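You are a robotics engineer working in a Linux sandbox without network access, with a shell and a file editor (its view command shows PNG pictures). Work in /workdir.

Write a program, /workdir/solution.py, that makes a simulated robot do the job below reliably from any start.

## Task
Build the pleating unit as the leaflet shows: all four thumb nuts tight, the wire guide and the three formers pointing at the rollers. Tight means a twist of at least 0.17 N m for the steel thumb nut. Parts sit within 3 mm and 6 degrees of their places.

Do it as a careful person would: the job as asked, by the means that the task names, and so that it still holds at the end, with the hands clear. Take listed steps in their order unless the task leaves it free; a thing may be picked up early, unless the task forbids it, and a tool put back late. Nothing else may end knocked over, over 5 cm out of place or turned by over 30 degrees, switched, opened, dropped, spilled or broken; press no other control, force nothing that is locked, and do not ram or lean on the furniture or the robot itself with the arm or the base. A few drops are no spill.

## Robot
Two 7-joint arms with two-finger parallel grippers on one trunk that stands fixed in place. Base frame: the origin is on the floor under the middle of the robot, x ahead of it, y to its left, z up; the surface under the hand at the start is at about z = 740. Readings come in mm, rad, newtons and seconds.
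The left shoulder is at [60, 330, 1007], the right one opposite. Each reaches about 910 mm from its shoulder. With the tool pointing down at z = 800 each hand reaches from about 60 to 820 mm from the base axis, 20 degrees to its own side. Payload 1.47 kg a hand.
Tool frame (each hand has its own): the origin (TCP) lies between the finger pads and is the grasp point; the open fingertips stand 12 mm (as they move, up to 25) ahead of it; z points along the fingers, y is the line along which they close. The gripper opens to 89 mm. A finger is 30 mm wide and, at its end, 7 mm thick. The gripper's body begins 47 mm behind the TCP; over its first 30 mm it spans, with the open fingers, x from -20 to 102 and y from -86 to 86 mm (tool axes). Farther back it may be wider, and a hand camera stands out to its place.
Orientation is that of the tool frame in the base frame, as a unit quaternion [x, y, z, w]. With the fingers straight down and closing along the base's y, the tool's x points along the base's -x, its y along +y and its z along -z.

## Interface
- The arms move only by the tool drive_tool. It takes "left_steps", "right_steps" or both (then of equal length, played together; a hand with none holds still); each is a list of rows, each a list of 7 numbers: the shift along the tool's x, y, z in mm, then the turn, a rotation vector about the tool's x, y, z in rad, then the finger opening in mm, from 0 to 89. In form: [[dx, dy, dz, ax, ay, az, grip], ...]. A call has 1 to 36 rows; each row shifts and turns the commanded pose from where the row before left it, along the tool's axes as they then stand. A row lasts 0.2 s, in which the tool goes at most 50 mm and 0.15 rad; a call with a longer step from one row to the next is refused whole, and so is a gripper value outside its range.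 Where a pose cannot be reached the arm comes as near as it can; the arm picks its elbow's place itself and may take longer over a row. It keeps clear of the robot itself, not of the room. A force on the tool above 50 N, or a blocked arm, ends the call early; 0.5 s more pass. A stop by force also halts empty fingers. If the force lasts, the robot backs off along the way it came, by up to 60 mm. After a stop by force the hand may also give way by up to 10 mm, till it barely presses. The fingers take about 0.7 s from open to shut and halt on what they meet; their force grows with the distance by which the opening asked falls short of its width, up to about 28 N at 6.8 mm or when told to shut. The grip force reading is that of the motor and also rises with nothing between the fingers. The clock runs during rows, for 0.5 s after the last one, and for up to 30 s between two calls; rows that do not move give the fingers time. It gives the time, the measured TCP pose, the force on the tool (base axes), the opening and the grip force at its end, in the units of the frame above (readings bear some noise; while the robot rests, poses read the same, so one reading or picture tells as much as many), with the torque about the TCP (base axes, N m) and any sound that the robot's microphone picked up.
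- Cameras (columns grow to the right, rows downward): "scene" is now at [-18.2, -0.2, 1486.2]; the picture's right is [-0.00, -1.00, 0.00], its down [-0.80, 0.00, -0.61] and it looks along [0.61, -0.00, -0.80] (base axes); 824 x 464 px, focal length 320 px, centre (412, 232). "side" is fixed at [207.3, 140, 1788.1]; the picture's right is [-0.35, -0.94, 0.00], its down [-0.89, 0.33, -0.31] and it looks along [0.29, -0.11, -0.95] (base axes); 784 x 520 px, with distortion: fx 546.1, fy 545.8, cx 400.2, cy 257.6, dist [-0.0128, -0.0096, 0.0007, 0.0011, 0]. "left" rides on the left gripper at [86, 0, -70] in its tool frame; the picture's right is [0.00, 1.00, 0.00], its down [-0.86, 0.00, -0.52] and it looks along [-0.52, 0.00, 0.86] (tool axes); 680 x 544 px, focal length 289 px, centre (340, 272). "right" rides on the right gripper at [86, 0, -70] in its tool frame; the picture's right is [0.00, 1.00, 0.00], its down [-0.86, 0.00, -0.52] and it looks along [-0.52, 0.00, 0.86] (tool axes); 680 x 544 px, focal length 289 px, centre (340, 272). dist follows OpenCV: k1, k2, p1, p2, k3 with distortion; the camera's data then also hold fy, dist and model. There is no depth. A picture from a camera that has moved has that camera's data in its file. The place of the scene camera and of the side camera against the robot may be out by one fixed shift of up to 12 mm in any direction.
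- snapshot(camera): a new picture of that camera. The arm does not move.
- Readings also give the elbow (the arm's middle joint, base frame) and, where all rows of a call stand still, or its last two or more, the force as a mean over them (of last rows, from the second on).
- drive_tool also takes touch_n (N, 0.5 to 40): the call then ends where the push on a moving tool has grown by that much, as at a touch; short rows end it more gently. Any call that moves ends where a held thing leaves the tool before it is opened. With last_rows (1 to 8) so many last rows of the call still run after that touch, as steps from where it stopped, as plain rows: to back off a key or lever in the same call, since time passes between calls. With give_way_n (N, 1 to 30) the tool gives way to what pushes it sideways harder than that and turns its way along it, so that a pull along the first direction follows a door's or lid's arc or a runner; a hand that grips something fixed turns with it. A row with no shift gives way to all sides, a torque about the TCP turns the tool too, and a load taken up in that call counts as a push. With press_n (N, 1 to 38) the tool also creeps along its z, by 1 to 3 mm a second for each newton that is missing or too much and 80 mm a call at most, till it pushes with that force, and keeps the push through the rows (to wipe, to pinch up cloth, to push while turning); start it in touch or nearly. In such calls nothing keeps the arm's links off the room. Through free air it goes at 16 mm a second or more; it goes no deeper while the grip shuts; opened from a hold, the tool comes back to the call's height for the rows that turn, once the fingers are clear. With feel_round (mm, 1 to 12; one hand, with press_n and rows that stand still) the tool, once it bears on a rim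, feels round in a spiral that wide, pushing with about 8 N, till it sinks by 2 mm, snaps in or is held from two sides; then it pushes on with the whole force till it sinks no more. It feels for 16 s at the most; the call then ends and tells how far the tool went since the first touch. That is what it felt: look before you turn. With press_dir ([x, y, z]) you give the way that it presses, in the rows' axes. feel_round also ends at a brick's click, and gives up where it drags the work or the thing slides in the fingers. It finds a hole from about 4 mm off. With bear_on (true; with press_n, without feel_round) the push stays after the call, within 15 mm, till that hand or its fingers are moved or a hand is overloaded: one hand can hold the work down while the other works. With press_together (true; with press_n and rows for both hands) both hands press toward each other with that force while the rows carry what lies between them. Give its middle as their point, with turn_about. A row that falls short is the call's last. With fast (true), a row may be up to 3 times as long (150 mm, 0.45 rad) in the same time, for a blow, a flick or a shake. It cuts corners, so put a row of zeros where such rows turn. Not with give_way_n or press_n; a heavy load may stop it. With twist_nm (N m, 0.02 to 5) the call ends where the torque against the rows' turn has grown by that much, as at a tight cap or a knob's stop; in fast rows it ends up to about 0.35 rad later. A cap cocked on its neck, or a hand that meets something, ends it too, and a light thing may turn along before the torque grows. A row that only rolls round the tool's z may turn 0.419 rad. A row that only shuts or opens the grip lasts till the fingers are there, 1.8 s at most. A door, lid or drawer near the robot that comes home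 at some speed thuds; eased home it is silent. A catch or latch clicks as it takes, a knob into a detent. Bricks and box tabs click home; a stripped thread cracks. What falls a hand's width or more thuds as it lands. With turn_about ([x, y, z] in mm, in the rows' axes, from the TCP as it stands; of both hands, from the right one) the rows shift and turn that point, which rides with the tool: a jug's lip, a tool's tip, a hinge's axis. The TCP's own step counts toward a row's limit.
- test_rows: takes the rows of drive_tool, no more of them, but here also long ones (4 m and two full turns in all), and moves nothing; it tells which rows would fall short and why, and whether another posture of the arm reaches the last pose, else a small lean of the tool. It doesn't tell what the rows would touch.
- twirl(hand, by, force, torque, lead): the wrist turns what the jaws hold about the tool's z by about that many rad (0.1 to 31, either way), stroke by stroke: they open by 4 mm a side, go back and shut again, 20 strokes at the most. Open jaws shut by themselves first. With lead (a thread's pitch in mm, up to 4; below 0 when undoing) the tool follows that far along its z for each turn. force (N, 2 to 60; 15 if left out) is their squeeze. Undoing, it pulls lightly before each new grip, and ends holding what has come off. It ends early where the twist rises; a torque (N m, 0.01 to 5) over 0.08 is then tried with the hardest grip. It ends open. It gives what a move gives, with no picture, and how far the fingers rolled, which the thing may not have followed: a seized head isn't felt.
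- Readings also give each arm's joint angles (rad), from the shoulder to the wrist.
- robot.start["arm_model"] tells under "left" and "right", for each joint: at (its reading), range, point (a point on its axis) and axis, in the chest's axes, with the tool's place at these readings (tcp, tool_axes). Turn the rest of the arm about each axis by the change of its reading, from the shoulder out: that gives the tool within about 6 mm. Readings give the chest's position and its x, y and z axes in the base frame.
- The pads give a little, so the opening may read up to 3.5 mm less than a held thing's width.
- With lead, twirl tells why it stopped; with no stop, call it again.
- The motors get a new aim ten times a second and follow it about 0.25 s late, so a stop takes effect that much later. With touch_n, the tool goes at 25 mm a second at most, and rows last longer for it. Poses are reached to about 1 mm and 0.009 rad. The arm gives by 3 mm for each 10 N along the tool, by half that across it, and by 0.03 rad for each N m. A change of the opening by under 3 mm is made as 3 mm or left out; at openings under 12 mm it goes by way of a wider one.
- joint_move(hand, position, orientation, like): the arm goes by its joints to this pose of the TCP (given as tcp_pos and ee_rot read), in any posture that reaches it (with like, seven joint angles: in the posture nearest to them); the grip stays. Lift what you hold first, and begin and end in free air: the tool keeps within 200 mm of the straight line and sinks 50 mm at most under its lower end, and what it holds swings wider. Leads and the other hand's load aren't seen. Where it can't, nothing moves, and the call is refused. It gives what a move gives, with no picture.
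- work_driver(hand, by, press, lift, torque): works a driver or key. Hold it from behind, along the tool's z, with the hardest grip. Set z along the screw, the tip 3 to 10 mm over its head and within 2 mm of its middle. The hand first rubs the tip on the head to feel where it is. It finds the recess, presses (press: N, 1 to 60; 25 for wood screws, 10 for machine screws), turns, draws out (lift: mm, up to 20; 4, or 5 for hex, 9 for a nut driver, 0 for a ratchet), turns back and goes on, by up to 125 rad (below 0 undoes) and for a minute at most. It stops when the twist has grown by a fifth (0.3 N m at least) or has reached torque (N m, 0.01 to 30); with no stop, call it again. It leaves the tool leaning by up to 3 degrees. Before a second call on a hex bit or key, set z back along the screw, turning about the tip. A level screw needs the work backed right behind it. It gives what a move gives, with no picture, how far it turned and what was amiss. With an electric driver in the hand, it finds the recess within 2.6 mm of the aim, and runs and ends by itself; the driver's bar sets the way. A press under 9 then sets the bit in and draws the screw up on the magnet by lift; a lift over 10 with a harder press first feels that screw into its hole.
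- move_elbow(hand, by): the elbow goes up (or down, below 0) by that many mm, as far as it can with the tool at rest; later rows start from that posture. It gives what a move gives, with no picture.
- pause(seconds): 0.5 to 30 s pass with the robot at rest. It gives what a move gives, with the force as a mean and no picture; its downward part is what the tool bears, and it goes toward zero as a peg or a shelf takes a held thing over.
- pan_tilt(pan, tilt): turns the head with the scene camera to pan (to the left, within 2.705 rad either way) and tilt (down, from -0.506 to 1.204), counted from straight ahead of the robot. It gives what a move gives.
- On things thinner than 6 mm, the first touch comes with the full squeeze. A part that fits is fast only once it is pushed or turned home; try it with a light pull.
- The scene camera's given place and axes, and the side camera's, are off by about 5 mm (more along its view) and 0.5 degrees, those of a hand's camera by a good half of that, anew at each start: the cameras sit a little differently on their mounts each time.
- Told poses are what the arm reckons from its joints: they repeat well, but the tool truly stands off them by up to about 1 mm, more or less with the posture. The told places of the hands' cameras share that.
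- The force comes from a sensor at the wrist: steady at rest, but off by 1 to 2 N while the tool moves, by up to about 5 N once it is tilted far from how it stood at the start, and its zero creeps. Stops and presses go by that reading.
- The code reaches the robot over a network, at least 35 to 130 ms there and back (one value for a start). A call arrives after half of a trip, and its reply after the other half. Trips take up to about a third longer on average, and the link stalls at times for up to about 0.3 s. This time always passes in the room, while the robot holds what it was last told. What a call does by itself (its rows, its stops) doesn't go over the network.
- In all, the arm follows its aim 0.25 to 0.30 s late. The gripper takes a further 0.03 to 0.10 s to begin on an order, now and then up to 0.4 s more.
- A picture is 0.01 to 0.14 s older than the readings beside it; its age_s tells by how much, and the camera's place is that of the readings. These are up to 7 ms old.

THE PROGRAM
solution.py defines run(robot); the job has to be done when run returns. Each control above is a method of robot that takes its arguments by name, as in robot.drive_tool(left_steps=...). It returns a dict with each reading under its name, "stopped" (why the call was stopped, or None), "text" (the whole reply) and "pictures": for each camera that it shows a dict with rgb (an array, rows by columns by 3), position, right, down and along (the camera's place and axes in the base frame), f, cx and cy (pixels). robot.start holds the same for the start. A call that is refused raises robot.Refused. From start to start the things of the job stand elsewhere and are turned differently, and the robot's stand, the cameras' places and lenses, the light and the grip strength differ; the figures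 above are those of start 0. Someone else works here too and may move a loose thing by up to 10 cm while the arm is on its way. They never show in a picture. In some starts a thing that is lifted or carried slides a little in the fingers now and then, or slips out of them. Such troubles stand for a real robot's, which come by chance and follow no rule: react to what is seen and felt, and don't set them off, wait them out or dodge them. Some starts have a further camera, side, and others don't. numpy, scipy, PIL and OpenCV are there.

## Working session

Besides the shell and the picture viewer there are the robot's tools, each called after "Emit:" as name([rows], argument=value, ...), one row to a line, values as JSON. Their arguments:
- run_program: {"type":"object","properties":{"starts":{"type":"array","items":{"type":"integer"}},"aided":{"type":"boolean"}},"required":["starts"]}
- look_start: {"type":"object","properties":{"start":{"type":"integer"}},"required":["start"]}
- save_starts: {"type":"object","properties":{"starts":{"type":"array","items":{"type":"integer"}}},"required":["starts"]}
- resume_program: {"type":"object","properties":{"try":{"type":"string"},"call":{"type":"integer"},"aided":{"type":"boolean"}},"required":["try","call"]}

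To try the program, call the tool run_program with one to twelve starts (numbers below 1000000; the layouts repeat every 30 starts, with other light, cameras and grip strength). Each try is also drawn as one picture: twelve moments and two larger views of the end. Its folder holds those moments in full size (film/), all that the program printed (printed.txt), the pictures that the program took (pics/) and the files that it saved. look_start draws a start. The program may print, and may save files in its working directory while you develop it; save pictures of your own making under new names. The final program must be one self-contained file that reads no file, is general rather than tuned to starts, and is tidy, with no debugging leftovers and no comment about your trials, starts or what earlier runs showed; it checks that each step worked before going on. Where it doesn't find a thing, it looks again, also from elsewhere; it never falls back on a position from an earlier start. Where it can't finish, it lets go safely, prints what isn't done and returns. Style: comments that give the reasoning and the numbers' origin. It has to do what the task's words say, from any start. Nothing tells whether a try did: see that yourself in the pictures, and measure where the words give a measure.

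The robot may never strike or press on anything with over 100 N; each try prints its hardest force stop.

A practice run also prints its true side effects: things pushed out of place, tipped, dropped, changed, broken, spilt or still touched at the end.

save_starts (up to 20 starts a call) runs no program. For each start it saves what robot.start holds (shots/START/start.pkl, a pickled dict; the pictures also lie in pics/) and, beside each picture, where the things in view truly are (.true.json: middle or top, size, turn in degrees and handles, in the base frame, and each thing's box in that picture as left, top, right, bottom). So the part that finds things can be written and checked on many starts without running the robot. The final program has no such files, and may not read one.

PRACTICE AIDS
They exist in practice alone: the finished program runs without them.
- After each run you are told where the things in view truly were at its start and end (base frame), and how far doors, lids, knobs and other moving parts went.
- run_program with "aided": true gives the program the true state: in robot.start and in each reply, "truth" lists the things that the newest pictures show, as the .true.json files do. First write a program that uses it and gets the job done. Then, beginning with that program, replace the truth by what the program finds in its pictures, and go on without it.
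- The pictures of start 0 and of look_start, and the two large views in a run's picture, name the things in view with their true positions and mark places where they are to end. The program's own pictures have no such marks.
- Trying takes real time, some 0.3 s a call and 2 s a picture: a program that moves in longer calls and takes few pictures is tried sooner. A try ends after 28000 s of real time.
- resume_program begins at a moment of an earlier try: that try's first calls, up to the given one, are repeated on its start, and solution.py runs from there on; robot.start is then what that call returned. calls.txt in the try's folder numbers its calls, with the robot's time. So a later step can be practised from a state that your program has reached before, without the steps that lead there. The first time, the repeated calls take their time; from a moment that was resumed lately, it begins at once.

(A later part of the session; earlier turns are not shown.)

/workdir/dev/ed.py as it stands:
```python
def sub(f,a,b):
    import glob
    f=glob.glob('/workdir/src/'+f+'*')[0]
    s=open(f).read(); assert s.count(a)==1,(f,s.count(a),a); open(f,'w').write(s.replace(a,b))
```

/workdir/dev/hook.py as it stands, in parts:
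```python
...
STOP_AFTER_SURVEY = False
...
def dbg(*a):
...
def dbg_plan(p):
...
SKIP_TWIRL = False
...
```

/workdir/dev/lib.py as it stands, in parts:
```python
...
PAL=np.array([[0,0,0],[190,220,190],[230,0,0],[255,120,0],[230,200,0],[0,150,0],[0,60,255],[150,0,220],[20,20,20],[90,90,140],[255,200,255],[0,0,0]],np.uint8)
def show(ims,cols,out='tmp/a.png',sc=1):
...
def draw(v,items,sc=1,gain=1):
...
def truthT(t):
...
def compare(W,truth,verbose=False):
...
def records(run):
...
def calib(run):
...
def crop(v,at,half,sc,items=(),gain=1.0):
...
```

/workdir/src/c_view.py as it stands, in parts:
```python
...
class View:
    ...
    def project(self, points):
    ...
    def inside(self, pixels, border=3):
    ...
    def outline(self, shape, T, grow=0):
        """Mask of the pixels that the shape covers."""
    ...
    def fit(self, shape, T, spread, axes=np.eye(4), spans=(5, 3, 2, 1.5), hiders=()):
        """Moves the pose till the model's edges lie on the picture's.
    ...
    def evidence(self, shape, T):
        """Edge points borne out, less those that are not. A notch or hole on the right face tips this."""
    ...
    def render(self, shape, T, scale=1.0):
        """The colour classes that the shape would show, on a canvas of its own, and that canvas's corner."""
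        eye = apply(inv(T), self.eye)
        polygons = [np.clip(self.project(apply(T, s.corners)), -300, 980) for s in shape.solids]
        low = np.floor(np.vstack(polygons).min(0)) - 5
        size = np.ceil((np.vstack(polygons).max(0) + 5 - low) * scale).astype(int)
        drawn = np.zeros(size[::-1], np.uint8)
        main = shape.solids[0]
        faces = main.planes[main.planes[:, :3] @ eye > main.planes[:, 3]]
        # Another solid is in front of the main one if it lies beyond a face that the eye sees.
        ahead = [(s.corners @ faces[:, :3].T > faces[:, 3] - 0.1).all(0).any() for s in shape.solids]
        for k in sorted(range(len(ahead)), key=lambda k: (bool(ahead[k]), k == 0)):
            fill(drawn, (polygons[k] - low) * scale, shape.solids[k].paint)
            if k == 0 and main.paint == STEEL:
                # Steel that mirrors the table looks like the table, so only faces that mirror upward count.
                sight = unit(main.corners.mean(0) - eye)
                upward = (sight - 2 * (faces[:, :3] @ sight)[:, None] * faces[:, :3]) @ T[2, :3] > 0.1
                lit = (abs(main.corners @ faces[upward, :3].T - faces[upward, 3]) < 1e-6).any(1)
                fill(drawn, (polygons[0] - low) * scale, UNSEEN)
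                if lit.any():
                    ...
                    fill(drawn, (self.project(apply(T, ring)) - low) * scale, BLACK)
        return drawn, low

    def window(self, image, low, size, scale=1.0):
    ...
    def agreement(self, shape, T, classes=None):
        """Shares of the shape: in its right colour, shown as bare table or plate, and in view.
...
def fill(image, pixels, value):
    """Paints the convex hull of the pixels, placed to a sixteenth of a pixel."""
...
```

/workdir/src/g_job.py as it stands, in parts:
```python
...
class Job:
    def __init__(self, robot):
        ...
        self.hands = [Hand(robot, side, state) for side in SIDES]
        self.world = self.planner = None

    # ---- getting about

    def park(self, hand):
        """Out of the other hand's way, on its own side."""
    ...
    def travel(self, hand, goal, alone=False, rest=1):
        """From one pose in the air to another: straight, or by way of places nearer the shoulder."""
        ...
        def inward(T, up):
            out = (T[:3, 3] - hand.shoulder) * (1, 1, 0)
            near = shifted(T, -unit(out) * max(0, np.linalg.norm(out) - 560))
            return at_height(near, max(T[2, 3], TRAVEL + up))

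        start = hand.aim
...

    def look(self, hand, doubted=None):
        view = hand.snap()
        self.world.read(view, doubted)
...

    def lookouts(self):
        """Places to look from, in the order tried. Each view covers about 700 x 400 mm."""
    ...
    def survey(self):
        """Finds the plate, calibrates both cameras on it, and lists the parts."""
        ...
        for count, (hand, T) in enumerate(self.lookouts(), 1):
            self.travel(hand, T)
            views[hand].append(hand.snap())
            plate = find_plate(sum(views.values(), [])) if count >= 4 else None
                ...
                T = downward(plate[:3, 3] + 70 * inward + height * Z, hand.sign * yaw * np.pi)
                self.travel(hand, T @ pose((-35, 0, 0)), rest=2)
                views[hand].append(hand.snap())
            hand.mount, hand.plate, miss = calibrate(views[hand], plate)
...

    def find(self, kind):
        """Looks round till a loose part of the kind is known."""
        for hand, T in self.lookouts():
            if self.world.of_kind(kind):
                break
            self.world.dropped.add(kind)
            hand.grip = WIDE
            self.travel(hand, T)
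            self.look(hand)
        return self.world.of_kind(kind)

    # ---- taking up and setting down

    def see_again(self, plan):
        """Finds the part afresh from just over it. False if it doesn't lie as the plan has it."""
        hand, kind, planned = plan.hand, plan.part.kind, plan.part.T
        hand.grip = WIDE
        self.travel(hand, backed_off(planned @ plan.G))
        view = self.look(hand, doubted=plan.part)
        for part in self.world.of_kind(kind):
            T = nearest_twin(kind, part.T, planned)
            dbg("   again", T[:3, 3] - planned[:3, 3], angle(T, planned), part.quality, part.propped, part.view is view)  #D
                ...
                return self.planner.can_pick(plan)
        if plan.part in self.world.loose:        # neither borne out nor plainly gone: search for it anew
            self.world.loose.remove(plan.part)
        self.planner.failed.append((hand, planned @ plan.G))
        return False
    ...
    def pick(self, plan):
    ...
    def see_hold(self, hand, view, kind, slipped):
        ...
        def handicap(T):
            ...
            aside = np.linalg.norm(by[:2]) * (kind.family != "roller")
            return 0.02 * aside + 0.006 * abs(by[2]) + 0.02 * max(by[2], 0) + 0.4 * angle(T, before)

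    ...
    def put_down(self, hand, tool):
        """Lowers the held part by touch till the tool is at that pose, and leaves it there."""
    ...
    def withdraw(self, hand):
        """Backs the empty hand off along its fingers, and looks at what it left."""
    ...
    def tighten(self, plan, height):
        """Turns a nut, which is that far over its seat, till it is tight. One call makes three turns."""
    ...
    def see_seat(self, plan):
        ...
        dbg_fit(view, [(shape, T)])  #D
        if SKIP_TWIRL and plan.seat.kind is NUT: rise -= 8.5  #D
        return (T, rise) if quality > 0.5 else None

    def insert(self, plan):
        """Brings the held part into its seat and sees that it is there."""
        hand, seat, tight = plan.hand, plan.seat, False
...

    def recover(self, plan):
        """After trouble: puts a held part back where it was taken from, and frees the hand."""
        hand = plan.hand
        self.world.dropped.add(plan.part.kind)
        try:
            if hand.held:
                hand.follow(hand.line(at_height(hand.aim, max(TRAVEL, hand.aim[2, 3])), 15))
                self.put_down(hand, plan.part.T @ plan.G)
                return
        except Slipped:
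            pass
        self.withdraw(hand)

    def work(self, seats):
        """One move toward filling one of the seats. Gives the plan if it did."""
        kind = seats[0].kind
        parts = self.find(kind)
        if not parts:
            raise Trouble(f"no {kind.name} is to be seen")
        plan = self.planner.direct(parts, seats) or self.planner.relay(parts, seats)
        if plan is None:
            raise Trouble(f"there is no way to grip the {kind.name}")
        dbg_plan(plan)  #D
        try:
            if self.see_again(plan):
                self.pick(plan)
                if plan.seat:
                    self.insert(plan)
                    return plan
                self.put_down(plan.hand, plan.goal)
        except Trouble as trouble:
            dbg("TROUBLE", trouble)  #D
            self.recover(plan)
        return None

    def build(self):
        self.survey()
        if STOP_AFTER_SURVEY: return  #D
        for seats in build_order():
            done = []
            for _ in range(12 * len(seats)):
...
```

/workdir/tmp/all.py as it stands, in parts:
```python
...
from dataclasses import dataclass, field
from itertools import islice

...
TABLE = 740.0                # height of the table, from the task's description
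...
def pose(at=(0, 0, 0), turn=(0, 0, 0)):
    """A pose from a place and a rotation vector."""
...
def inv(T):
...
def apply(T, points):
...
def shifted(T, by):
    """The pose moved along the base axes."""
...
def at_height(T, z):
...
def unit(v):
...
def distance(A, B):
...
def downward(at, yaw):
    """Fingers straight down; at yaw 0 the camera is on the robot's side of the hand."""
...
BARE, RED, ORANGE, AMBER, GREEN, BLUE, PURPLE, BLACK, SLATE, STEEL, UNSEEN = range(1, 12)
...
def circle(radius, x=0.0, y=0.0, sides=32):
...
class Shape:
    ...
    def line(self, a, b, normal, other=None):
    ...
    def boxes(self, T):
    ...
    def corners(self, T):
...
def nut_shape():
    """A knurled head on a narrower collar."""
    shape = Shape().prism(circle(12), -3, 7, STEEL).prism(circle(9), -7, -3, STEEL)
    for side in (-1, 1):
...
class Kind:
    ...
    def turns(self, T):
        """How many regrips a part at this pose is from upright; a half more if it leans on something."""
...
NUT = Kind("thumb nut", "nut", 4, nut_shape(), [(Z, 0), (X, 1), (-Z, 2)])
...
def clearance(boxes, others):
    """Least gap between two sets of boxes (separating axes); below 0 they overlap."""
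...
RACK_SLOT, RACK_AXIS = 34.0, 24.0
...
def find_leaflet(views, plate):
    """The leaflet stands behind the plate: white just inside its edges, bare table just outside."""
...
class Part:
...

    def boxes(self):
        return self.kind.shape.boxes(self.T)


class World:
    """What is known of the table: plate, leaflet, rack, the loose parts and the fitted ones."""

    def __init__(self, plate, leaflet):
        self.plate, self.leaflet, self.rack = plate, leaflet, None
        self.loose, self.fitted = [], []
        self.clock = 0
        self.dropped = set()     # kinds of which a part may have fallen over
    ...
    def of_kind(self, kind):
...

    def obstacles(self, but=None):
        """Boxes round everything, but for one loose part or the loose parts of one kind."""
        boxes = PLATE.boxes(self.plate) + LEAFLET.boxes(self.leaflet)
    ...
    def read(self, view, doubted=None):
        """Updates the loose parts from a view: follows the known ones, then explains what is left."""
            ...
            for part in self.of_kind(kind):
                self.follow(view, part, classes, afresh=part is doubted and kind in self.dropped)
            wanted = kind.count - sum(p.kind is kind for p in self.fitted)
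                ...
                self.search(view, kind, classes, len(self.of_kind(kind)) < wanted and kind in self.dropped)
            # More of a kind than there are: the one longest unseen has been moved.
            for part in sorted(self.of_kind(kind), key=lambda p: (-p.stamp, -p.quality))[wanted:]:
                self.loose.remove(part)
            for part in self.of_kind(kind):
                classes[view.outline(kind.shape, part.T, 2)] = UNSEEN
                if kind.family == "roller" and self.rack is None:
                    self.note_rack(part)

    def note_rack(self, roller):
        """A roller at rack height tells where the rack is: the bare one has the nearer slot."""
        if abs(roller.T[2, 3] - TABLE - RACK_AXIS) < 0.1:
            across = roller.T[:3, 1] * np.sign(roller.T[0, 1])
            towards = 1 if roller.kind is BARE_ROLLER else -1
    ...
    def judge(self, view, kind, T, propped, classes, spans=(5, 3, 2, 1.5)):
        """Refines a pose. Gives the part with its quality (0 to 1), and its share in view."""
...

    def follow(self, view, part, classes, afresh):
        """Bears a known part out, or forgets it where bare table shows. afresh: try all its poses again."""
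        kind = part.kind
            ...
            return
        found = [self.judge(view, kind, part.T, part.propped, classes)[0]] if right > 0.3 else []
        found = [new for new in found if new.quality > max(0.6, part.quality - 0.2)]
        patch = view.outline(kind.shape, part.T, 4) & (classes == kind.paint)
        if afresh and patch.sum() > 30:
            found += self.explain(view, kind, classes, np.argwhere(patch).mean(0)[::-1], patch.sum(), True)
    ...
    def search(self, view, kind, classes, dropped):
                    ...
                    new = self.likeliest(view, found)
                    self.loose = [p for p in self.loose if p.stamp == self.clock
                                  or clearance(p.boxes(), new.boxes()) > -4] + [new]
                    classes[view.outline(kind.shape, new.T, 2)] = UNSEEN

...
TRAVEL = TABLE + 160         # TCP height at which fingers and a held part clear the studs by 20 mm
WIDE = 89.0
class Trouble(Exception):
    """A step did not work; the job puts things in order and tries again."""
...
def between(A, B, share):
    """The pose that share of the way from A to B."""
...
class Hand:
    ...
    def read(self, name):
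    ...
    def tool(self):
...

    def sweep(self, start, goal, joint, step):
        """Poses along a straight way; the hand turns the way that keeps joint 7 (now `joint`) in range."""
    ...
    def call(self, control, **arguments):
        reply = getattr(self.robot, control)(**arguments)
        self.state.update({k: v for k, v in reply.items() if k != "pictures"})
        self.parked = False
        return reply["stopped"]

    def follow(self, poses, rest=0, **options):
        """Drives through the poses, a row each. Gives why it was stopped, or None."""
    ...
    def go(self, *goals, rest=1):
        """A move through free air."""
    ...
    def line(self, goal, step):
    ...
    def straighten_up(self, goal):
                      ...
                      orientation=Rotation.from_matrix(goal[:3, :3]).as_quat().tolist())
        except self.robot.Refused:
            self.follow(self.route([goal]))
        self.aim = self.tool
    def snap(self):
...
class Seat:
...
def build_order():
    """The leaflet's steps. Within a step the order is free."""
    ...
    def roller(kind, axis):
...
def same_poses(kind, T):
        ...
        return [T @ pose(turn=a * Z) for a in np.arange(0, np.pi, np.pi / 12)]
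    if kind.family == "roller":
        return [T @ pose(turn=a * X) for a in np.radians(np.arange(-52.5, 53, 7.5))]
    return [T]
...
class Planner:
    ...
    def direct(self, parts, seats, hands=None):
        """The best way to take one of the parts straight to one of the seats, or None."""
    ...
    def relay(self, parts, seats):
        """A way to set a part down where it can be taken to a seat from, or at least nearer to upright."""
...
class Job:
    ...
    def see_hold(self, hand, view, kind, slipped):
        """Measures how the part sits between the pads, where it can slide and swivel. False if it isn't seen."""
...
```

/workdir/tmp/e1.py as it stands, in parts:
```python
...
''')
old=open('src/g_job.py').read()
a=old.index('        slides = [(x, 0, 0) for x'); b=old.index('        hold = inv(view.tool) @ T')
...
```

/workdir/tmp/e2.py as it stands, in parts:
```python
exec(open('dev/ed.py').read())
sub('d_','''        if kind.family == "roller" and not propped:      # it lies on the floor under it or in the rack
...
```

```bash
cd /workdir && cat >> dev/lib.py <<'EOF'
def truth_at(rec,n):
    for r in rec[:n][::-1]:
        if not isinstance(r[2],str) and r[2].get('truth'): return r[2]['truth']
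EOF
cat > tmp/k6.py <<'EOF'
exec(open('dev/lib.py').read())
import re,io
_LOG=io.StringIO()
for run in sys.argv[1:]:
    job,V,rec=calib(run); E={}
    for l in open(f'runs/{run}/log.txt'):
        m=re.match(r'\[(\d+) t=\d+\] hold',l)
        if not m: continue
        n=int(m[1]); v=V[n](); hand=[h for h in job.hands if h.side==rec[n-1][1]['camera']][0]
        tip=apply(v.tool,(0,0,20))
        t=min(truth_at(rec,n),key=lambda t:np.linalg.norm(t['centre']-tip)); kind,T=truthT(t)
        if t['tilt']>2 and kind.family!='roller': continue
        for dz in (0,-3):
            hand.hold=inv(v.tool)@shifted(T,-dz*Z); hand.hold[1,3]=0
            ok=job.see_hold(hand,v,kind,True); e=inv(v.tool)@T; d=hand.hold[:3,3]-e[:3,3]
            E.setdefault((kind.family,dz),[]).append(d)
            if not ok or np.linalg.norm(d)>1.6: print(run,n,kind.name,dz,ok,d,_LOG.getvalue().splitlines()[-1][:80])
    for k,e in E.items(): print(run,k,len(e),np.mean(e,0),np.std(e,0))
EOF
(python tmp/k6.py 012_start0 012_start10 > tmp/o1.txt &  python tmp/k6.py 012_start5 012_start8 > tmp/o2.txt; wait); cat tmp/o1.txt tmp/o2.txt
```

```text
012_start0 214 thumb nut -3 True [ 2.65  0.26 -2.79] [0 t=0] hold [ 2.65 -0.21  0.21] [-0.1   0.24  0.  ] 0.92 | est-true [ 3.12 -2.4
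012_start0 217 thumb nut -3 True [ 1.4   0.78 -2.53] [0 t=0] hold [ 1.4  -0.16  0.47] [-0.07  0.9  -0.  ] 0.88 | est-true [ 11.4  299
012_start0 ('saddle', 0) 12 [0.16 0.63 0.01] [0.35 0.27 0.24]
012_start0 ('saddle', -3) 12 [ 0.19  0.63 -0.01] [0.38 0.27 0.23]
012_start0 ('roller', 0) 5 [ 0.39 -0.23  0.29] [0.56 0.54 0.32]
012_start0 ('roller', -3) 5 [ 0.3  -0.26  0.1 ] [0.16 0.57 0.32]
012_start0 ('nut', 0) 10 [-0.17  0.57 -0.09] [0.51 0.23 0.17]
012_start0 ('nut', -3) 10 [ 0.29  0.57 -0.62] [0.99 0.23 1.04]
012_start10 113 bare roller 0 True [-0.97  0.41  1.97] [0 t=0] hold [-0.97 -0.09  1.97] [ -0.01 -75.17  -0.13] 0.7 | est-true [ 156.59 
012_start10 127 bare roller 0 True [-0.39  0.1   2.42] [0 t=0] hold [-0.39 -0.02  2.42] [  0.   -56.77  -0.22] 0.56 | est-true [ 156.9 
012_start10 127 bare roller -3 True [-0.38  0.1   2.42] [0 t=0] hold [-0.32 -0.02  5.42] [ -0.   -57.21  -0.09] 0.57 | est-true [ 156.9 
012_start10 161 bare roller 0 True [-0.46 -0.51  4.76] [0 t=0] hold [-0.46 -0.4   4.76] [ -0.   -73.71  -0.34] 0.72 | est-true [ 157.53
012_start10 161 bare roller -3 True [-0.6  -0.28  2.  ] [0 t=0] hold [-0.64 -0.16  5.  ] [  0.04 -75.7   -0.79] 0.66 | est-true [ 157.28
012_start10 168 bare roller 0 True [-17.97  -0.18   0.28] [0 t=0] hold [-17.97   0.04   0.28] [ -0.03 -45.93   0.23] 0.6 | est-true [ 157.
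012_start10 168 bare roller -3 True [ 0.53 -0.15  2.63] [0 t=0] hold [0.29 0.07 5.62] [ -0.09 -52.66   0.73] 0.62 | est-true [ 157.15 -2
012_start10 ('saddle', 0) 12 [ 0.27  0.02 -0.02] [0.4  0.35 0.29]
012_start10 ('saddle', -3) 12 [ 0.28  0.02 -0.03] [0.41 0.35 0.29]
012_start10 ('roller', 0) 15 [-1.42 -0.02  0.5 ] [4.46 0.26 1.43]
012_start10 ('roller', -3) 15 [-0.07 -0.01  0.28] [0.6  0.26 1.09]
012_start10 ('nut', 0) 9 [ 0.7  -0.   -0.07] [0.38 0.28 0.17]
012_start10 ('nut', -3) 9 [ 0.7   0.   -0.07] [0.36 0.28 0.2 ]
012_start10 ('former', 0) 2 [-0.23  0.57  0.08] [0.   0.67 0.15]
012_start10 ('former', -3) 2 [-0.25  0.57  0.1 ] [0.01 0.66 0.16]
012_start5 89 bare roller 0 True [-0.23  0.03  2.9 ] [0 t=0] hold [-0.23  0.1   2.9 ] [-0.   -8.22 -0.  ] 0.53 | est-true [ 1.05 -0.2
012_start5 89 bare roller -3 True [ 0.39  0.11 -3.05] [0 t=0] hold [ 0.4   0.18 -0.05] [ -0.01 -62.58   0.51] 0.57 | est-true [1.08 0.
012_start5 169 red roller -3 True [ 0.42  0.19 -2.75] [0 t=0] hold [0.41 0.2  0.25] [ -0.02 -37.16   1.01] 0.62 | est-true [ -77.18 -3
012_start5 ('saddle', 0) 12 [ 0.34 -0.12  0.05] [0.29 0.48 0.26]
012_start5 ('saddle', -3) 12 [ 0.37 -0.12  0.02] [0.29 0.48 0.24]
012_start5 ('roller', 0) 6 [0.43 0.03 0.26] [0.54 0.35 1.19]
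012_start5 ('roller', -3) 6 [ 0.56  0.05 -1.2 ] [0.34 0.36 1.22]
012_start5 ('nut', 0) 10 [ 0.65  0.37 -0.13] [0.31 0.66 0.17]
012_start5 ('nut', -3) 10 [ 0.65  0.37 -0.13] [0.31 0.66 0.17]
012_start8 ('saddle', 0) 12 [ 0.13 -0.13  0.07] [0.47 0.32 0.25]
012_start8 ('saddle', -3) 12 [ 0.15 -0.13  0.06] [0.45 0.32 0.26]
012_start8 ('roller', 0) 4 [ 0.37  0.16 -0.19] [0.15 0.16 0.04]
012_start8 ('roller', -3) 4 [ 0.04  0.18 -0.26] [0.52 0.18 0.12]
012_start8 ('nut', 0) 10 [ 0.22  0.01 -0.03] [0.23 0.28 0.06]
012_start8 ('nut', -3) 10 [ 0.22  0.02 -0.03] [0.36 0.27 0.18]
```

```bash
cd /workdir && sed -n '/^\[82 /,/^\[120 /p' runs/012_start5/log.txt | grep -v "plate\| fit" | cut -c1-170 | head -30; cat > tmp/k7.py <<'EOF'
exec(open('dev/lib.py').read())
import re
for run in sys.argv[1:]:
    start,rec=records(run); st=dict(start); last=None
    ns=[int(m[1]) for l in open(f'runs/{run}/log.txt') if (m:=re.match(r'\[(\d+) t=\d+\] hold',l))]
    for n,(nm,k,r) in enumerate(rec,1):
        if isinstance(r,str): continue
        if nm!='snapshot': st.update(r)
        if n in ns:
            h=k['camera']; tool=pose(st[h+'_tcp_pos'],Rotation.from_quat(st[h+'_ee_rot']).as_rotvec())
            t=min(truth_at(rec,n),key=lambda t:np.linalg.norm(t['centre']-apply(tool,(0,0,20))))
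            p=apply(inv(tool),t['centre'])
            if last and last[0]==t['name'] and n-last[1]<6 and np.linalg.norm(p-last[2])>1.6: print(run,n,t['name'],p-last[2],t['tilt'],'g in tool',-tool[2,:3])
            last=(t['name'],n,p)
EOF
python tmp/k7.py 010_start3 011_start0 011_start1 012_start0 012_start5 012_start8 012_start10
```

```text
[82 t=168] PLAN bare roller [649. 398. 764.] turns 0.0 q 0.71 left w 32.0 open 50.0 lean 0.0 G [ 0.   0.  13.7] cost 0.6 -> bare roller drop 0
[84 t=177]    again [-0.71 -1.83  0.  ] 0.0 0.81 False True
[88 t=185] gripped bare roller 31.6 32.0 [0.4  0.36 0.3 ] [0.0, -0.2, 0.3]
[89 t=185] hold [ 1.54 -0.18  0.01] [ 0.   -2.76  0.42] 0.74 | est-true [-0.32  1.09  0.18] yaw -86.0 tilt 0
[93 t=196] hold [ 0.09 -0.11 -0.2 ] [0.01 2.07 0.39] 0.87 | est-true [ 0.32 -1.11  0.38] yaw 90.0 tilt 0
[99 t=205] settled [ 0.53 -0.49 74.08] [ 0.7   5.63 -0.6 ]
[100 t=208]    down to 64.2 height 64.28 [0.0, -0.1, -4.3] [0.02, -0.01, 0.0]
[101 t=211]    down to 7 height 6.18 [0.2, -0.2, -4.1] [0.01, 0.03, 0.01]
[102 t=213]    down to -2 height 0.28 [-1.4, 0.6, 1.0] [0.0, 0.04, 0.02]
[106 t=218] seat bare roller [-0.13  0.4   1.92] 4.18 0.77 | est-true [ 0.35 -0.65  2.72] yaw 90.0 tilt 1
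[109 t=224] gripped bare roller 31.6 32.0 [-0.31 -0.04  0.61] [-0.1, -0.2, 0.0]
[110 t=224] hold [-0.46 -0.21  0.69] [ -0.02 -18.36   0.98] 0.82 | est-true [ 0.66 -0.19  2.12] yaw 90.0 tilt 0
[112 t=226] hold [-0.1  -0.08  0.4 ] [-0.02 -5.34  0.4 ] 0.88 | est-true [-0.07 -0.2   1.42] yaw 90.0 tilt 0
[113 t=228] settled [ 0.11 -0.05 74.22] [ 6.74 -2.82 -1.44]
[114 t=231]    down to 64.2 height 63.82 [0.2, -0.4, -4.4] [0.06, 0.02, 0.0]
[115 t=234]    down to 7 height 7.82 [0.2, -0.1, -4.1] [0.02, 0.02, 0.0]
[116 t=237]    down to -2 height 0.92 [-1.4, -0.3, 1.2] [0.09, 0.02, 0.01]
011_start1 196 steel thumb nut [-0.06 -0.69  2.8 ] 0 g in tool [ 0.01 -0.    1.  ]
012_start0 81 bare metal roller [-1.24  1.37  4.6 ] 4 g in tool [-0. -0.  1.]
```

```bash
cd /workdir && cat > tmp/e3.py <<'EOF'
exec(open('dev/ed.py').read())
sub('g_','return 0.02 * aside +','return 0.04 * aside +')
sub('e_','''        reply = getattr(self.robot, control)(**arguments)
''','''        try:
            reply = getattr(self.robot, control)(**arguments)
        except self.robot.Refused as refusal:
            raise Trouble(f"{control} was refused: {refusal}") from refusal
''')
sub('e_','''        except self.robot.Refused:
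            self.follow''','''        except Trouble:
            self.follow''')
sub('a_','from itertools import islice','from itertools import cycle, islice')
sub('g_','''        self.world = self.planner = None
''','''        self.world = self.planner = None
        self.steps = build_order()       # the seats still empty, step by step
        self.round = cycle(self.lookouts())
        self.sides = cycle(np.pi * np.array([0.5, 1.0, 1.5, 0.75, 1.25, 0.3]))
''')
sub('g_','''    def look(self, hand, doubted=None):
''','''    def go_look(self, hand, T, rest=1):
        hand.grip = WIDE
        try:
            self.travel(hand, T, rest=rest)
        except Trouble:          # a picture from where the hand stopped is of use too
            hand.follow([hand.aim], rest=2)

    def look(self, hand, doubted=None):
''')
sub('g_','''            self.travel(hand, T)
            views[hand].append(hand.snap())''','''            self.go_look(hand, T)
            views[hand].append(hand.snap())''')
sub('g_','''                self.travel(hand, T @ pose((-35, 0, 0)), rest=2)
''','''                self.go_look(hand, T @ pose((-35, 0, 0)), rest=2)
''')
old=open('src/g_job.py').read()
a=old.index('    def find(self'); b=old.index('    # ---- taking up and setting down')
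sub('g_',old[a:b],'''    def find(self, kind):
        """Looks round till a loose part of the kind is known."""
        for count in range(2 * len(list(self.lookouts()))):
            if self.world.of_kind(kind):
                return self.world.of_kind(kind)
            if count >= 6:       # it should have shown by now, so it may have been knocked over
                self.world.dropped.add(kind)
            hand, T = next(self.round)
            self.go_look(hand, T)
            self.look(hand)
        raise Trouble(f"no {kind.name} is to be seen")

    def inspect(self, part):
        """Looks at a part that there seems to be no grip for, from another side each time."""
        hand = min(self.hands, key=lambda h: np.linalg.norm(part.T[:3, 3] - h.shoulder))
        above = at_height(downward(part.T[:3, 3], hand.sign * next(self.sides)), TRAVEL + 20)
        self.go_look(hand, hand.drawn_in(above, 600))
        self.look(hand, doubted=part)
        self.world.forget(part)

''')
sub('g_','''        if plan.part in self.world.loose:        # neither borne out nor plainly gone: search for it anew
            self.world.loose.remove(plan.part)
''','''        self.world.forget(plan.part)
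''')
sub('d_','''    def obstacles(self, but=None):
''','''    def forget(self, part):
        """Drops this sighting. If a later view has borne the part out, that sighting stays."""
        self.loose = [p for p in self.loose if p is not part]

    def obstacles(self, but=None):
''')
sub('g_','''        self.world.loose.remove(plan.part)
        hand.go(''','''        self.world.forget(plan.part)
        hand.go(''')
sub('g_','''            out = (T[:3, 3] - hand.shoulder) * (1, 1, 0)
            near = shifted(T, -unit(out) * max(0, np.linalg.norm(out) - 560))
            return at_height(near, max(T[2, 3], TRAVEL + up))
''','''            return at_height(hand.drawn_in(T, 560), max(T[2, 3], TRAVEL + up))
''')
sub('e_','''    def sweep(self''','''    def drawn_in(self, T, reach):
        """The pose, moved level toward the shoulder till it is within that distance."""
        out = (T[:3, 3] - self.shoulder) * (1, 1, 0)
        return shifted(T, -unit(out) * max(0, np.linalg.norm(out) - reach))

    def sweep(self''')
sub('g_','''        if SKIP_TWIRL and plan.seat.kind is NUT: rise -= 8.5  #D
''','''        if SKIP_TWIRL and plan.seat.kind is NUT: rise -= 8.5  #D
        # From above, a roller's height shows poorly. But it can only ride high if it is off along its axis.
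        if plan.seat.kind.family == "roller" and rise < 6 and np.linalg.norm((T - target)[:2, 3]) < 1.3:
            rise = 0.0
''')
old=open('src/g_job.py').read()
a=old.index('    def recover(self')
sub('g_',old[a:],'''    def recover(self, plan):
        """After trouble: puts a held part back where it was taken from, and frees the hand."""
        hand = plan.hand
        try:
            if hand.held:
                hand.follow(hand.line(at_height(hand.aim, max(TRAVEL, hand.aim[2, 3])), 15))
                self.put_down(hand, plan.part.T @ plan.G)
                return
        except Slipped:
            pass
        self.withdraw(hand)

    # ---- the whole job

    def work(self, seats):
        """One move toward filling one of the seats. Gives the plan if it did."""
        kind = seats[0].kind
        parts = self.find(kind)
        plan = self.planner.direct(parts, seats) or self.planner.relay(parts, seats)
        if plan is None:
            dbg("NOPLAN", [(p.T[:3, 3].round(), p.kind.turns(p.T), p.propped, p.quality) for p in parts])  #D
            self.inspect(parts[0])
            return None
        dbg_plan(plan)  #D
        try:
            if self.see_again(plan):
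                self.pick(plan)
                if plan.seat:
                    self.insert(plan)
                    return plan
                self.put_down(plan.hand, plan.goal)
        except Trouble as trouble:
            dbg("TROUBLE", trouble)  #D
            if plan.part not in self.world.loose:        # it has been lifted, so it may have tumbled
                self.world.dropped.add(kind)
            self.recover(plan)
        return None

    def go_over(self, plan):
        """Tries a fitted nut once more, as tightening its neighbour may have eased it."""
        hand = plan.hand
        self.travel(hand, at_height(hand.plate @ plan.goal, TRAVEL))
        if not self.tighten(plan, 0):
            raise Trouble(f"the {plan.seat.name} does not get tight")
        hand.go(at_height(hand.aim, TRAVEL))

    def build(self):
        self.survey()
        if STOP_AFTER_SURVEY: return  #D
        for seats in self.steps:
            done = []
            # A tumbled part takes up to three moves, and it may fall again; twelve leave room for that.
            for _ in range(12 * len(seats)):
                plan = self.work(seats)
                if plan:
                    seats.remove(plan.seat)
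                    done.append(plan)
                if not seats:
                    break
            else:
                raise Trouble(f"the {seats[0].name} could not be fitted")
            for plan in done[:-1]:
                if plan.seat.kind is NUT:
                    self.go_over(plan)

    def leave(self):
        """Sets down what is still held and takes both hands away from the work."""
        for hand in self.hands:
            try:
                if hand.held:
                    self.put_down(hand, hand.held.T @ inv(hand.hold))
                self.park(hand)
            except Trouble as trouble:
                print(f"The {hand.side} hand could not be taken clear: {trouble}.")


def run(robot):
    job = Job(robot)
    try:
        job.build()
    except Trouble as trouble:
        missing = [seat.name for seats in job.steps for seat in seats]
        print(f"Not finished: {trouble}. Not fitted: {', '.join(missing)}.")
    finally:
        job.leave()
''')
EOF
python tmp/e3.py && cat > tmp/k8.py <<'EOF'
exec(open('dev/lib.py').read())
def world_at(job,V,rec,n,nfit):
    plate=between(job.hands[0].plate,job.hands[1].plate,.5)
    views=[V[k]() for k in sorted(V)[:12]]
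    W=World(plate,find_leaflet(views,plate))
    for v in sorted(views,key=lambda v:-v.eye[2]): W.read(v)
    return W
job,V,rec=calib('012_start0'); W=world_at(job,V,rec,0,0)
print(compare(W,list({(t['name'],tuple(t['centre'])):t for r in rec[:28] for t in r[2].get('truth') or []}.values())))
seats=[s for st in build_order() for s in st]
W.fitted=[Part(s.kind,W.plate@s.T) for s in seats[:12] if s.name!='far left thumb nut']
W.loose=[p for p in W.loose if p.kind.family=='former']; W.dropped.add(NUT); ims=[]
for n in (278,298,301):
    v=V[n](); t0=time.time(); W.read(v); print(n,[(p.T[:3,3],p.kind.turns(p.T),p.propped,round(p.quality,2)) for p in W.of_kind(NUT)],time.time()-t0)
    print([(t['centre'],t['tilt']) for t in truth_at(rec,n) if 'nut' in t['name']])
    ims.append(draw(v,[(p.kind.shape,p.T) for p in W.loose]))
show(ims,3)
EOF
python tmp/k8.py
```

```text
n=15 dmed=0.9 qmin=0.81 qmed=0.88 MISS bare roller [681. 289.]; red roller d=[ 4.72  3.72 -8.  ] a=0.00 rest=0.0 q=0.89; EXTRA bare roller [688.17 319.96] q=0.77 rest=0.0
278 [(array([ 602.76, -188.26,  747.  ]), np.float64(0.0), False, np.float64(0.98))] 1.6012065410614014
[([603.0, -188.0, 747.0], 0), ([722.0, -3.0, 747.0], 180), ([612.0, 112.0, 839.0], 0), ([612.0, -112.0, 839.0], 0)]
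298 [(array([722.83,  -5.54, 747.  ]), np.float64(0.0), False, np.float64(0.77))] 1.514080286026001
[([664.0, -112.0, 839.0], 0), ([722.0, -3.0, 747.0], 180), ([612.0, 112.0, 839.0], 0), ([612.0, -112.0, 839.0], 0)]
301 [(array([723.41,  -3.27, 747.  ]), np.float64(0.0), False, np.float64(0.77))] 0.09683918952941895
[([664.0, -112.0, 839.0], 0), ([722.0, -3.0, 747.0], 180), ([612.0, 112.0, 839.0], 0), ([612.0, -112.0, 839.0], 0)]
```

View /workdir/tmp/a.png

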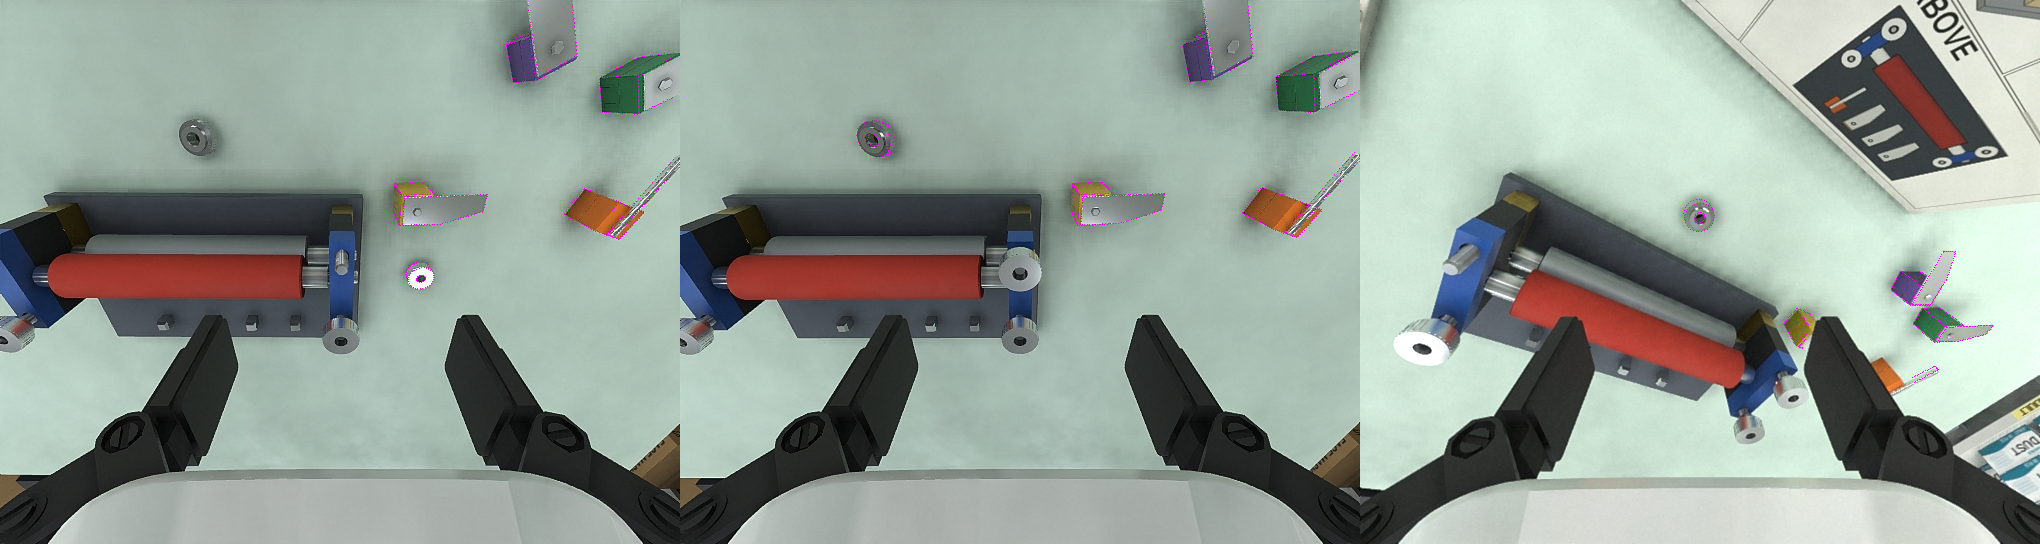

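```bash
cd /workdir && cat >> dev/lib.py <<'EOF'
def world_at(job,V,log=None):
    plate=between(job.hands[0].plate,job.hands[1].plate,.5)
    views=[V[k]() for k in sorted(V)[:12]]
    W=World(plate,find_leaflet(views,plate))
    for v in sorted(views,key=lambda v:-v.eye[2]):
        W.read(v)
        if log: log(W,v)
    return W
EOF
cat > tmp/k9.py <<'EOF'
exec(open('dev/lib.py').read())
job,V,rec=calib('012_start0'); ims=[]
for n in (298,301):
    v=V[n](); cl=np.where(v.open,v.paint,UNSEEN).astype(np.uint8)
    ims.append(crop(v,(722,-3,747),30,6)); 
    u=np.round(v.project(np.array((722,-3,747.)))).astype(int); ims.append(cv2.resize(PAL[cl][u[1]-30:u[1]+30,u[0]-30:u[0]+30],None,fx=6,fy=6,interpolation=0))
    for rest in (NUT.rests[0],NUT.rests[2]):
        T,s=v.fit(NUT.shape,shifted(rest,(722,-3,740)),(5,5,0,0,0,.1)); print(T[:3,3],s,v.agreement(NUT.shape,T),v.evidence(NUT.shape,T)); ims.append(crop(v,(722,-3,747),30,6,[(NUT.shape,T)]))
show(ims,4)
def log(W,v): print(v.eye.round(),[(p.kind.name[:3],p.T[:3,3].round(),round(float(p.quality),2),p.view is v) for p in W.loose if p.kind.family=='roller'])
world_at(job,V,log)
EOF
python tmp/k9.py
```

```text
[721.88  -2.21 747.  ] 0.6301369863013698 (np.float64(0.6145077720207254), np.float64(0.3626943005181347), np.float64(1.0)) 15
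[722.48  -3.61 747.  ] 0.7950819672131147 (np.float64(0.6801275239107333), np.float64(0.24760892667375134), np.float64(1.0)) 70
[723.41  -3.24 747.  ] 0.7671232876712328 (np.float64(0.7784011220196353), np.float64(0.22159887798036465), np.float64(1.0)) 39
[722.58  -4.58 747.  ] 0.8852459016393442 (np.float64(0.714078374455733), np.float64(0.19448476052249636), np.float64(1.0)) 92
[ 579. -205. 1085.] []
[ 580.   20. 1084.] []
[ 580.  204. 1083.] [('red', array([754., 279., 756.]), 0.87, True), ('bar', array([682., 289., 764.]), 0.83, True)]
[ 580.  -20. 1083.] [('red', array([754., 284., 756.]), 0.89, True), ('bar', array([682., 286., 764.]), 0.82, True)]
[ 588.   15. 1014.] [('red', array([754., 284., 756.]), 0.89, False), ('bar', array([682., 286., 764.]), 0.82, False)]
[ 589.  -12. 1014.] [('red', array([754., 284., 756.]), 0.89, False), ('bar', array([682., 286., 764.]), 0.82, False)]
[ 544.  -87. 1005.] [('red', array([754., 284., 756.]), 0.89, False), ('bar', array([688., 320., 756.]), 0.77, True)]
[ 544.   87. 1003.] [('red', array([754., 284., 756.]), 0.89, False), ('bar', array([688., 320., 756.]), 0.77, False)]
[544. -13. 989.] [('red', array([754., 284., 756.]), 0.89, False), ('bar', array([688., 320., 756.]), 0.77, False)]
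[543.  15. 989.] [('red', array([754., 284., 756.]), 0.89, False), ('bar', array([688., 320., 756.]), 0.77, False)]
[589. -58. 985.] [('red', array([754., 284., 756.]), 0.89, False), ('bar', array([688., 320., 756.]), 0.77, False)]
[589.  61. 983.] [('red', array([754., 284., 756.]), 0.89, False), ('bar', array([688., 320., 756.]), 0.77, False)]
```

View /workdir/tmp/a.png

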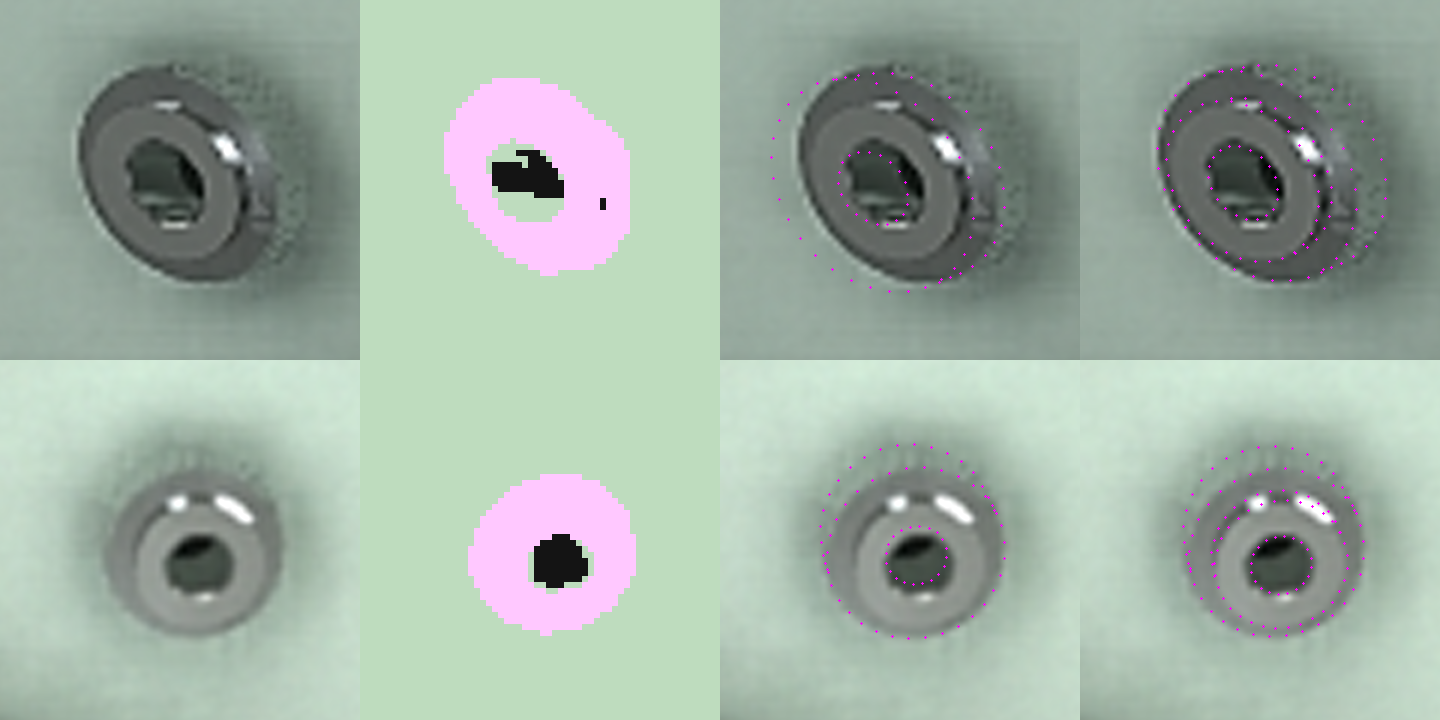

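```bash
cd /workdir && cat > tmp/e4.py <<'EOF'
exec(open('dev/ed.py').read())
sub('b_','circle(9), -7','circle(8.5), -7')
old=open('src/c_view.py').read()
a=old.index('        main = shape.solids[0]\n        faces'); b=old.index('        return drawn, low\n')
sub('c_',old[a:b],'''        facing = [s.planes[s.planes[:, :3] @ eye > s.planes[:, 3]] for s in shape.solids]
        # Another solid is in front of the main one if it lies beyond a face that the eye sees.
        ahead = [(s.corners @ facing[0][:, :3].T > facing[0][:, 3] - 0.1).all(0).any() for s in shape.solids]
        for k in sorted(range(len(ahead)), key=lambda k: (bool(ahead[k]), k == 0)):
            solid, faces, polygon = shape.solids[k], facing[k], (polygons[k] - low) * scale
            if solid.paint == STEEL:
                # Steel that mirrors the table looks like the table, so only faces that mirror upward count.
                fill(drawn, polygon, UNSEEN)
                sight = unit(solid.corners.mean(0) - eye)
                upward = (sight - 2 * (faces[:, :3] @ sight)[:, None] * faces[:, :3]) @ T[2, :3] > 0.1
                polygon = polygon[(abs(solid.corners @ faces[upward, :3].T - faces[upward, 3]) < 1e-6).any(1)]
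            if len(polygon):
                fill(drawn, polygon, solid.paint)
        for ring, normal in shape.holes:
            if (eye - ring[0]) @ normal > 0:
                fill(drawn, (self.project(apply(T, ring)) - low) * scale, BLACK)
''')
sub('d_','''    def boxes(self):
        return self.kind.shape.boxes(self.T)
''','''    def boxes(self):
        return self.kind.shape.boxes(self.T)

    def range(self, view):
        return np.linalg.norm(view.eye - self.T[:3, 3])
''')
sub('d_','''afresh=part is doubted and kind in self.dropped)''','''part is doubted)''')
sub('d_','''    def follow(self, view, part, classes, afresh):
        """Bears a known part out, or forgets it where bare table shows. afresh: try all its poses again."""''','''    def follow(self, view, part, classes, doubted):
        """Bears a known part out, or forgets it where bare table shows."""''')
sub('d_','''        found = [self.judge(view, kind, part.T, part.propped, classes)[0]] if right > 0.3 else []
''','''        if right > 0.55 and part.range(view) > 1.15 * part.range(part.view) and not doubted:
            part.stamp = self.clock      # still there; the nearer sighting is the more exact
            classes[view.outline(kind.shape, part.T, 3)] = UNSEEN
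            return
        found = [self.judge(view, kind, part.T, part.propped, classes)[0]] if right > 0.3 else []
''')
sub('d_','''        if afresh and patch.sum() > 30:''','''        if doubted and kind in self.dropped and patch.sum() > 30:      # which way up it lies is judged anew''')
sub('d_','''                if kind.family == "roller" and self.rack is None:
''','''                if kind.family == "roller":
''')
sub('d_','''        if abs(roller.T[2, 3] - TABLE - RACK_AXIS) < 0.1:
''','''        if abs(roller.T[2, 3] - TABLE - RACK_AXIS) < 0.1 and roller.range(roller.view) < self.rack_range:
            self.rack_range = roller.range(roller.view)
''')
sub('d_','''        self.loose, self.fitted = [], []
''','''        self.rack_range = np.inf     # from how far off the rack's place was seen
        self.loose, self.fitted = [], []
''')
EOF
python tmp/e4.py && python tmp/k8.py && cat > tmp/k10.py <<'EOF'
exec(open('dev/lib.py').read())
for run in sys.argv[1:]:
    job,V,rec=calib(run); t0=time.time(); W=world_at(job,V)
    print(run,compare(W,list({(t['name'],tuple(t['centre'])):t for r in rec[:28] for t in r[2].get('truth') or []}.values())),round(time.time()-t0))
EOF
python tmp/k10.py 012_start5 012_start8 012_start10 011_start1 010_start3
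```

```text
n=15 dmed=0.8 qmin=0.82 qmed=0.88 MISS bare roller [681. 289.]; EXTRA bare roller [691.5  315.56] q=0.74 rest=0.0
278 [(array([ 602.7 , -188.29,  747.  ]), np.float64(0.0), False, np.float64(0.98))] 1.575451135635376
[([603.0, -188.0, 747.0], 0), ([722.0, -3.0, 747.0], 180), ([612.0, 112.0, 839.0], 0), ([612.0, -112.0, 839.0], 0)]
298 [(array([722.39,  -3.78, 747.  ]), np.float64(2.0), False, np.float64(0.79))] 1.494389533996582
[([664.0, -112.0, 839.0], 0), ([722.0, -3.0, 747.0], 180), ([612.0, 112.0, 839.0], 0), ([612.0, -112.0, 839.0], 0)]
301 [(array([722.53,  -4.53, 747.  ]), np.float64(2.0), False, np.float64(0.83))] 0.10075092315673828
[([664.0, -112.0, 839.0], 0), ([722.0, -3.0, 747.0], 180), ([612.0, 112.0, 839.0], 0), ([612.0, -112.0, 839.0], 0)]
012_start5 n=16 dmed=0.9 qmin=0.71 qmed=0.88  13
012_start8 n=16 dmed=0.7 qmin=0.65 qmed=0.88  12
012_start10 n=14 dmed=1.3 qmin=0.77 qmed=0.89 red roller d=[ 2.6  6.4 -8. ] a=0.00 rest=0.0 q=0.91; MISS thumb nut [ 587. -247.]; MISS thumb nut [ 641. -303.]; EXTRA thumb nut [604.02 483.3 ] q=0.63 rest=0.0 15
011_start1 n=16 dmed=0.8 qmin=0.73 qmed=0.91  12
010_start3 n=16 dmed=1.0 qmin=0.70 qmed=0.88  9
```

```bash
cd /workdir && cat > tmp/e5.py <<'EOF'
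exec(open('dev/ed.py').read())
sub('d_','''            # More of a kind than there are: the one longest unseen has been moved.
            for part in sorted(self.of_kind(kind), key=lambda p: (-p.stamp, -p.quality))[wanted:]:
''','''            # More of a kind than there are: the least sure one is something else.
            for part in sorted(self.of_kind(kind), key=lambda p: -p.quality)[wanted:]:
''')
sub('d_','''                    self.loose = [p for p in self.loose if p.stamp == self.clock
                                  or clearance(p.boxes(), new.boxes()) > -4] + [new]
''','''                    rivals = [p for p in self.loose if p.stamp < self.clock and clearance(p.boxes(), new.boxes()) < -4]
                    if not any(p.quality > new.quality and p.range(p.view) < new.range(view) for p in rivals):
                        self.loose = [p for p in self.loose if p not in rivals] + [new]
''')
EOF
python tmp/e5.py; cat > tmp/k11.py <<'EOF'
exec(open('dev/lib.py').read())
job,V,rec=calib('012_start10'); ims=[]
for n in sorted(V)[:12]:
    v=V[n](); cl=np.where(v.open,v.paint,UNSEEN).astype(np.uint8)
    for at in ((587,-247,747.),(641,-303,747.)):
        u=np.round(v.project(np.array(at))).astype(int)
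        if not v.inside(u,22) or not v.open[u[1],u[0]]: continue
        T,s=v.fit(NUT.shape,pose(at),(5,5,0,0,0,.1)); print(n,at,np.linalg.norm(v.eye-at).round(),s,np.array(v.agreement(NUT.shape,T)))
        ims+=[crop(v,at,20,5),cv2.resize(PAL[cl][u[1]-20:u[1]+20,u[0]-20:u[0]+20],None,fx=5,fy=5,interpolation=0)]
show(ims,8)
def log(W,v): print(v.eye.round(),[(p.T[:2,3].round(),round(float(p.quality),2),p.view is v) for p in W.of_kind(NUT)])
world_at(job,V,log)
EOF
python tmp/k11.py
```

```text
9 (587, -247, 747.0) 424.0 0.9078947368421053 [0.87 0.13 1.  ]
9 (641, -303, 747.0) 465.0 0.9146341463414634 [0.87 0.13 1.  ]
11 (587, -247, 747.0) 333.0 0.7887323943661971 [0.89 0.11 1.  ]
11 (641, -303, 747.0) 350.0 0.8493150684931506 [0.99 0.01 1.  ]
13 (587, -247, 747.0) 427.0 0.9186046511627907 [0.2 0.8 1. ]
13 (641, -303, 747.0) 483.0 0.9213483146067416 [0.01 0.99 1.  ]
15 (587, -247, 747.0) 418.0 0.9069767441860465 [0.8 0.2 1. ]
28 (587, -247, 747.0) 498.0 0.8202247191011236 [0.02 0.98 1.  ]
28 (641, -303, 747.0) 555.0 0.8111111111111111 [0.11 0.89 1.  ]
[ 582. -207. 1078.] [(array([ 588., -246.]), 0.82, True), (array([ 641., -301.]), 0.92, True)]
[ 581.   18. 1078.] [(array([ 588., -246.]), 0.82, False), (array([ 641., -301.]), 0.92, False), (array([552., -80.]), 0.78, True), (array([ 616., -132.]), 0.78, True)]
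[ 583.  205. 1078.] [(array([ 588., -246.]), 0.82, False), (array([ 641., -301.]), 0.92, False), (array([552., -80.]), 0.78, False), (array([ 616., -132.]), 0.78, False)]
[ 582.  -20. 1077.] [(array([ 588., -246.]), 0.82, False), (array([ 641., -301.]), 0.92, False), (array([552., -81.]), 0.85, True), (array([ 616., -132.]), 0.78, False)]
[ 586.   79. 1009.] [(array([ 588., -246.]), 0.82, False), (array([ 641., -301.]), 0.92, False), (array([552., -80.]), 0.79, True), (array([ 616., -131.]), 0.91, True)]
[ 579.  110. 1008.] [(array([ 588., -246.]), 0.82, False), (array([ 641., -301.]), 0.92, False), (array([552., -80.]), 0.79, False), (array([ 616., -131.]), 0.91, False)]
[531. 180. 999.] [(array([552., -80.]), 0.79, False), (array([ 616., -131.]), 0.91, False)]
[541.  12. 998.] [(array([552., -80.]), 0.79, False), (array([ 616., -131.]), 0.91, False)]
[536.  80. 984.] [(array([552., -80.]), 0.79, False), (array([ 616., -131.]), 0.91, False)]
[545. 106. 984.] [(array([553., -80.]), 0.88, True), (array([ 616., -131.]), 0.92, True)]
[585.  35. 979.] [(array([553., -80.]), 0.83, True), (array([ 616., -131.]), 0.92, False)]
[577. 154. 979.] [(array([553., -80.]), 0.83, False), (array([ 615., -133.]), 0.88, True)]
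```

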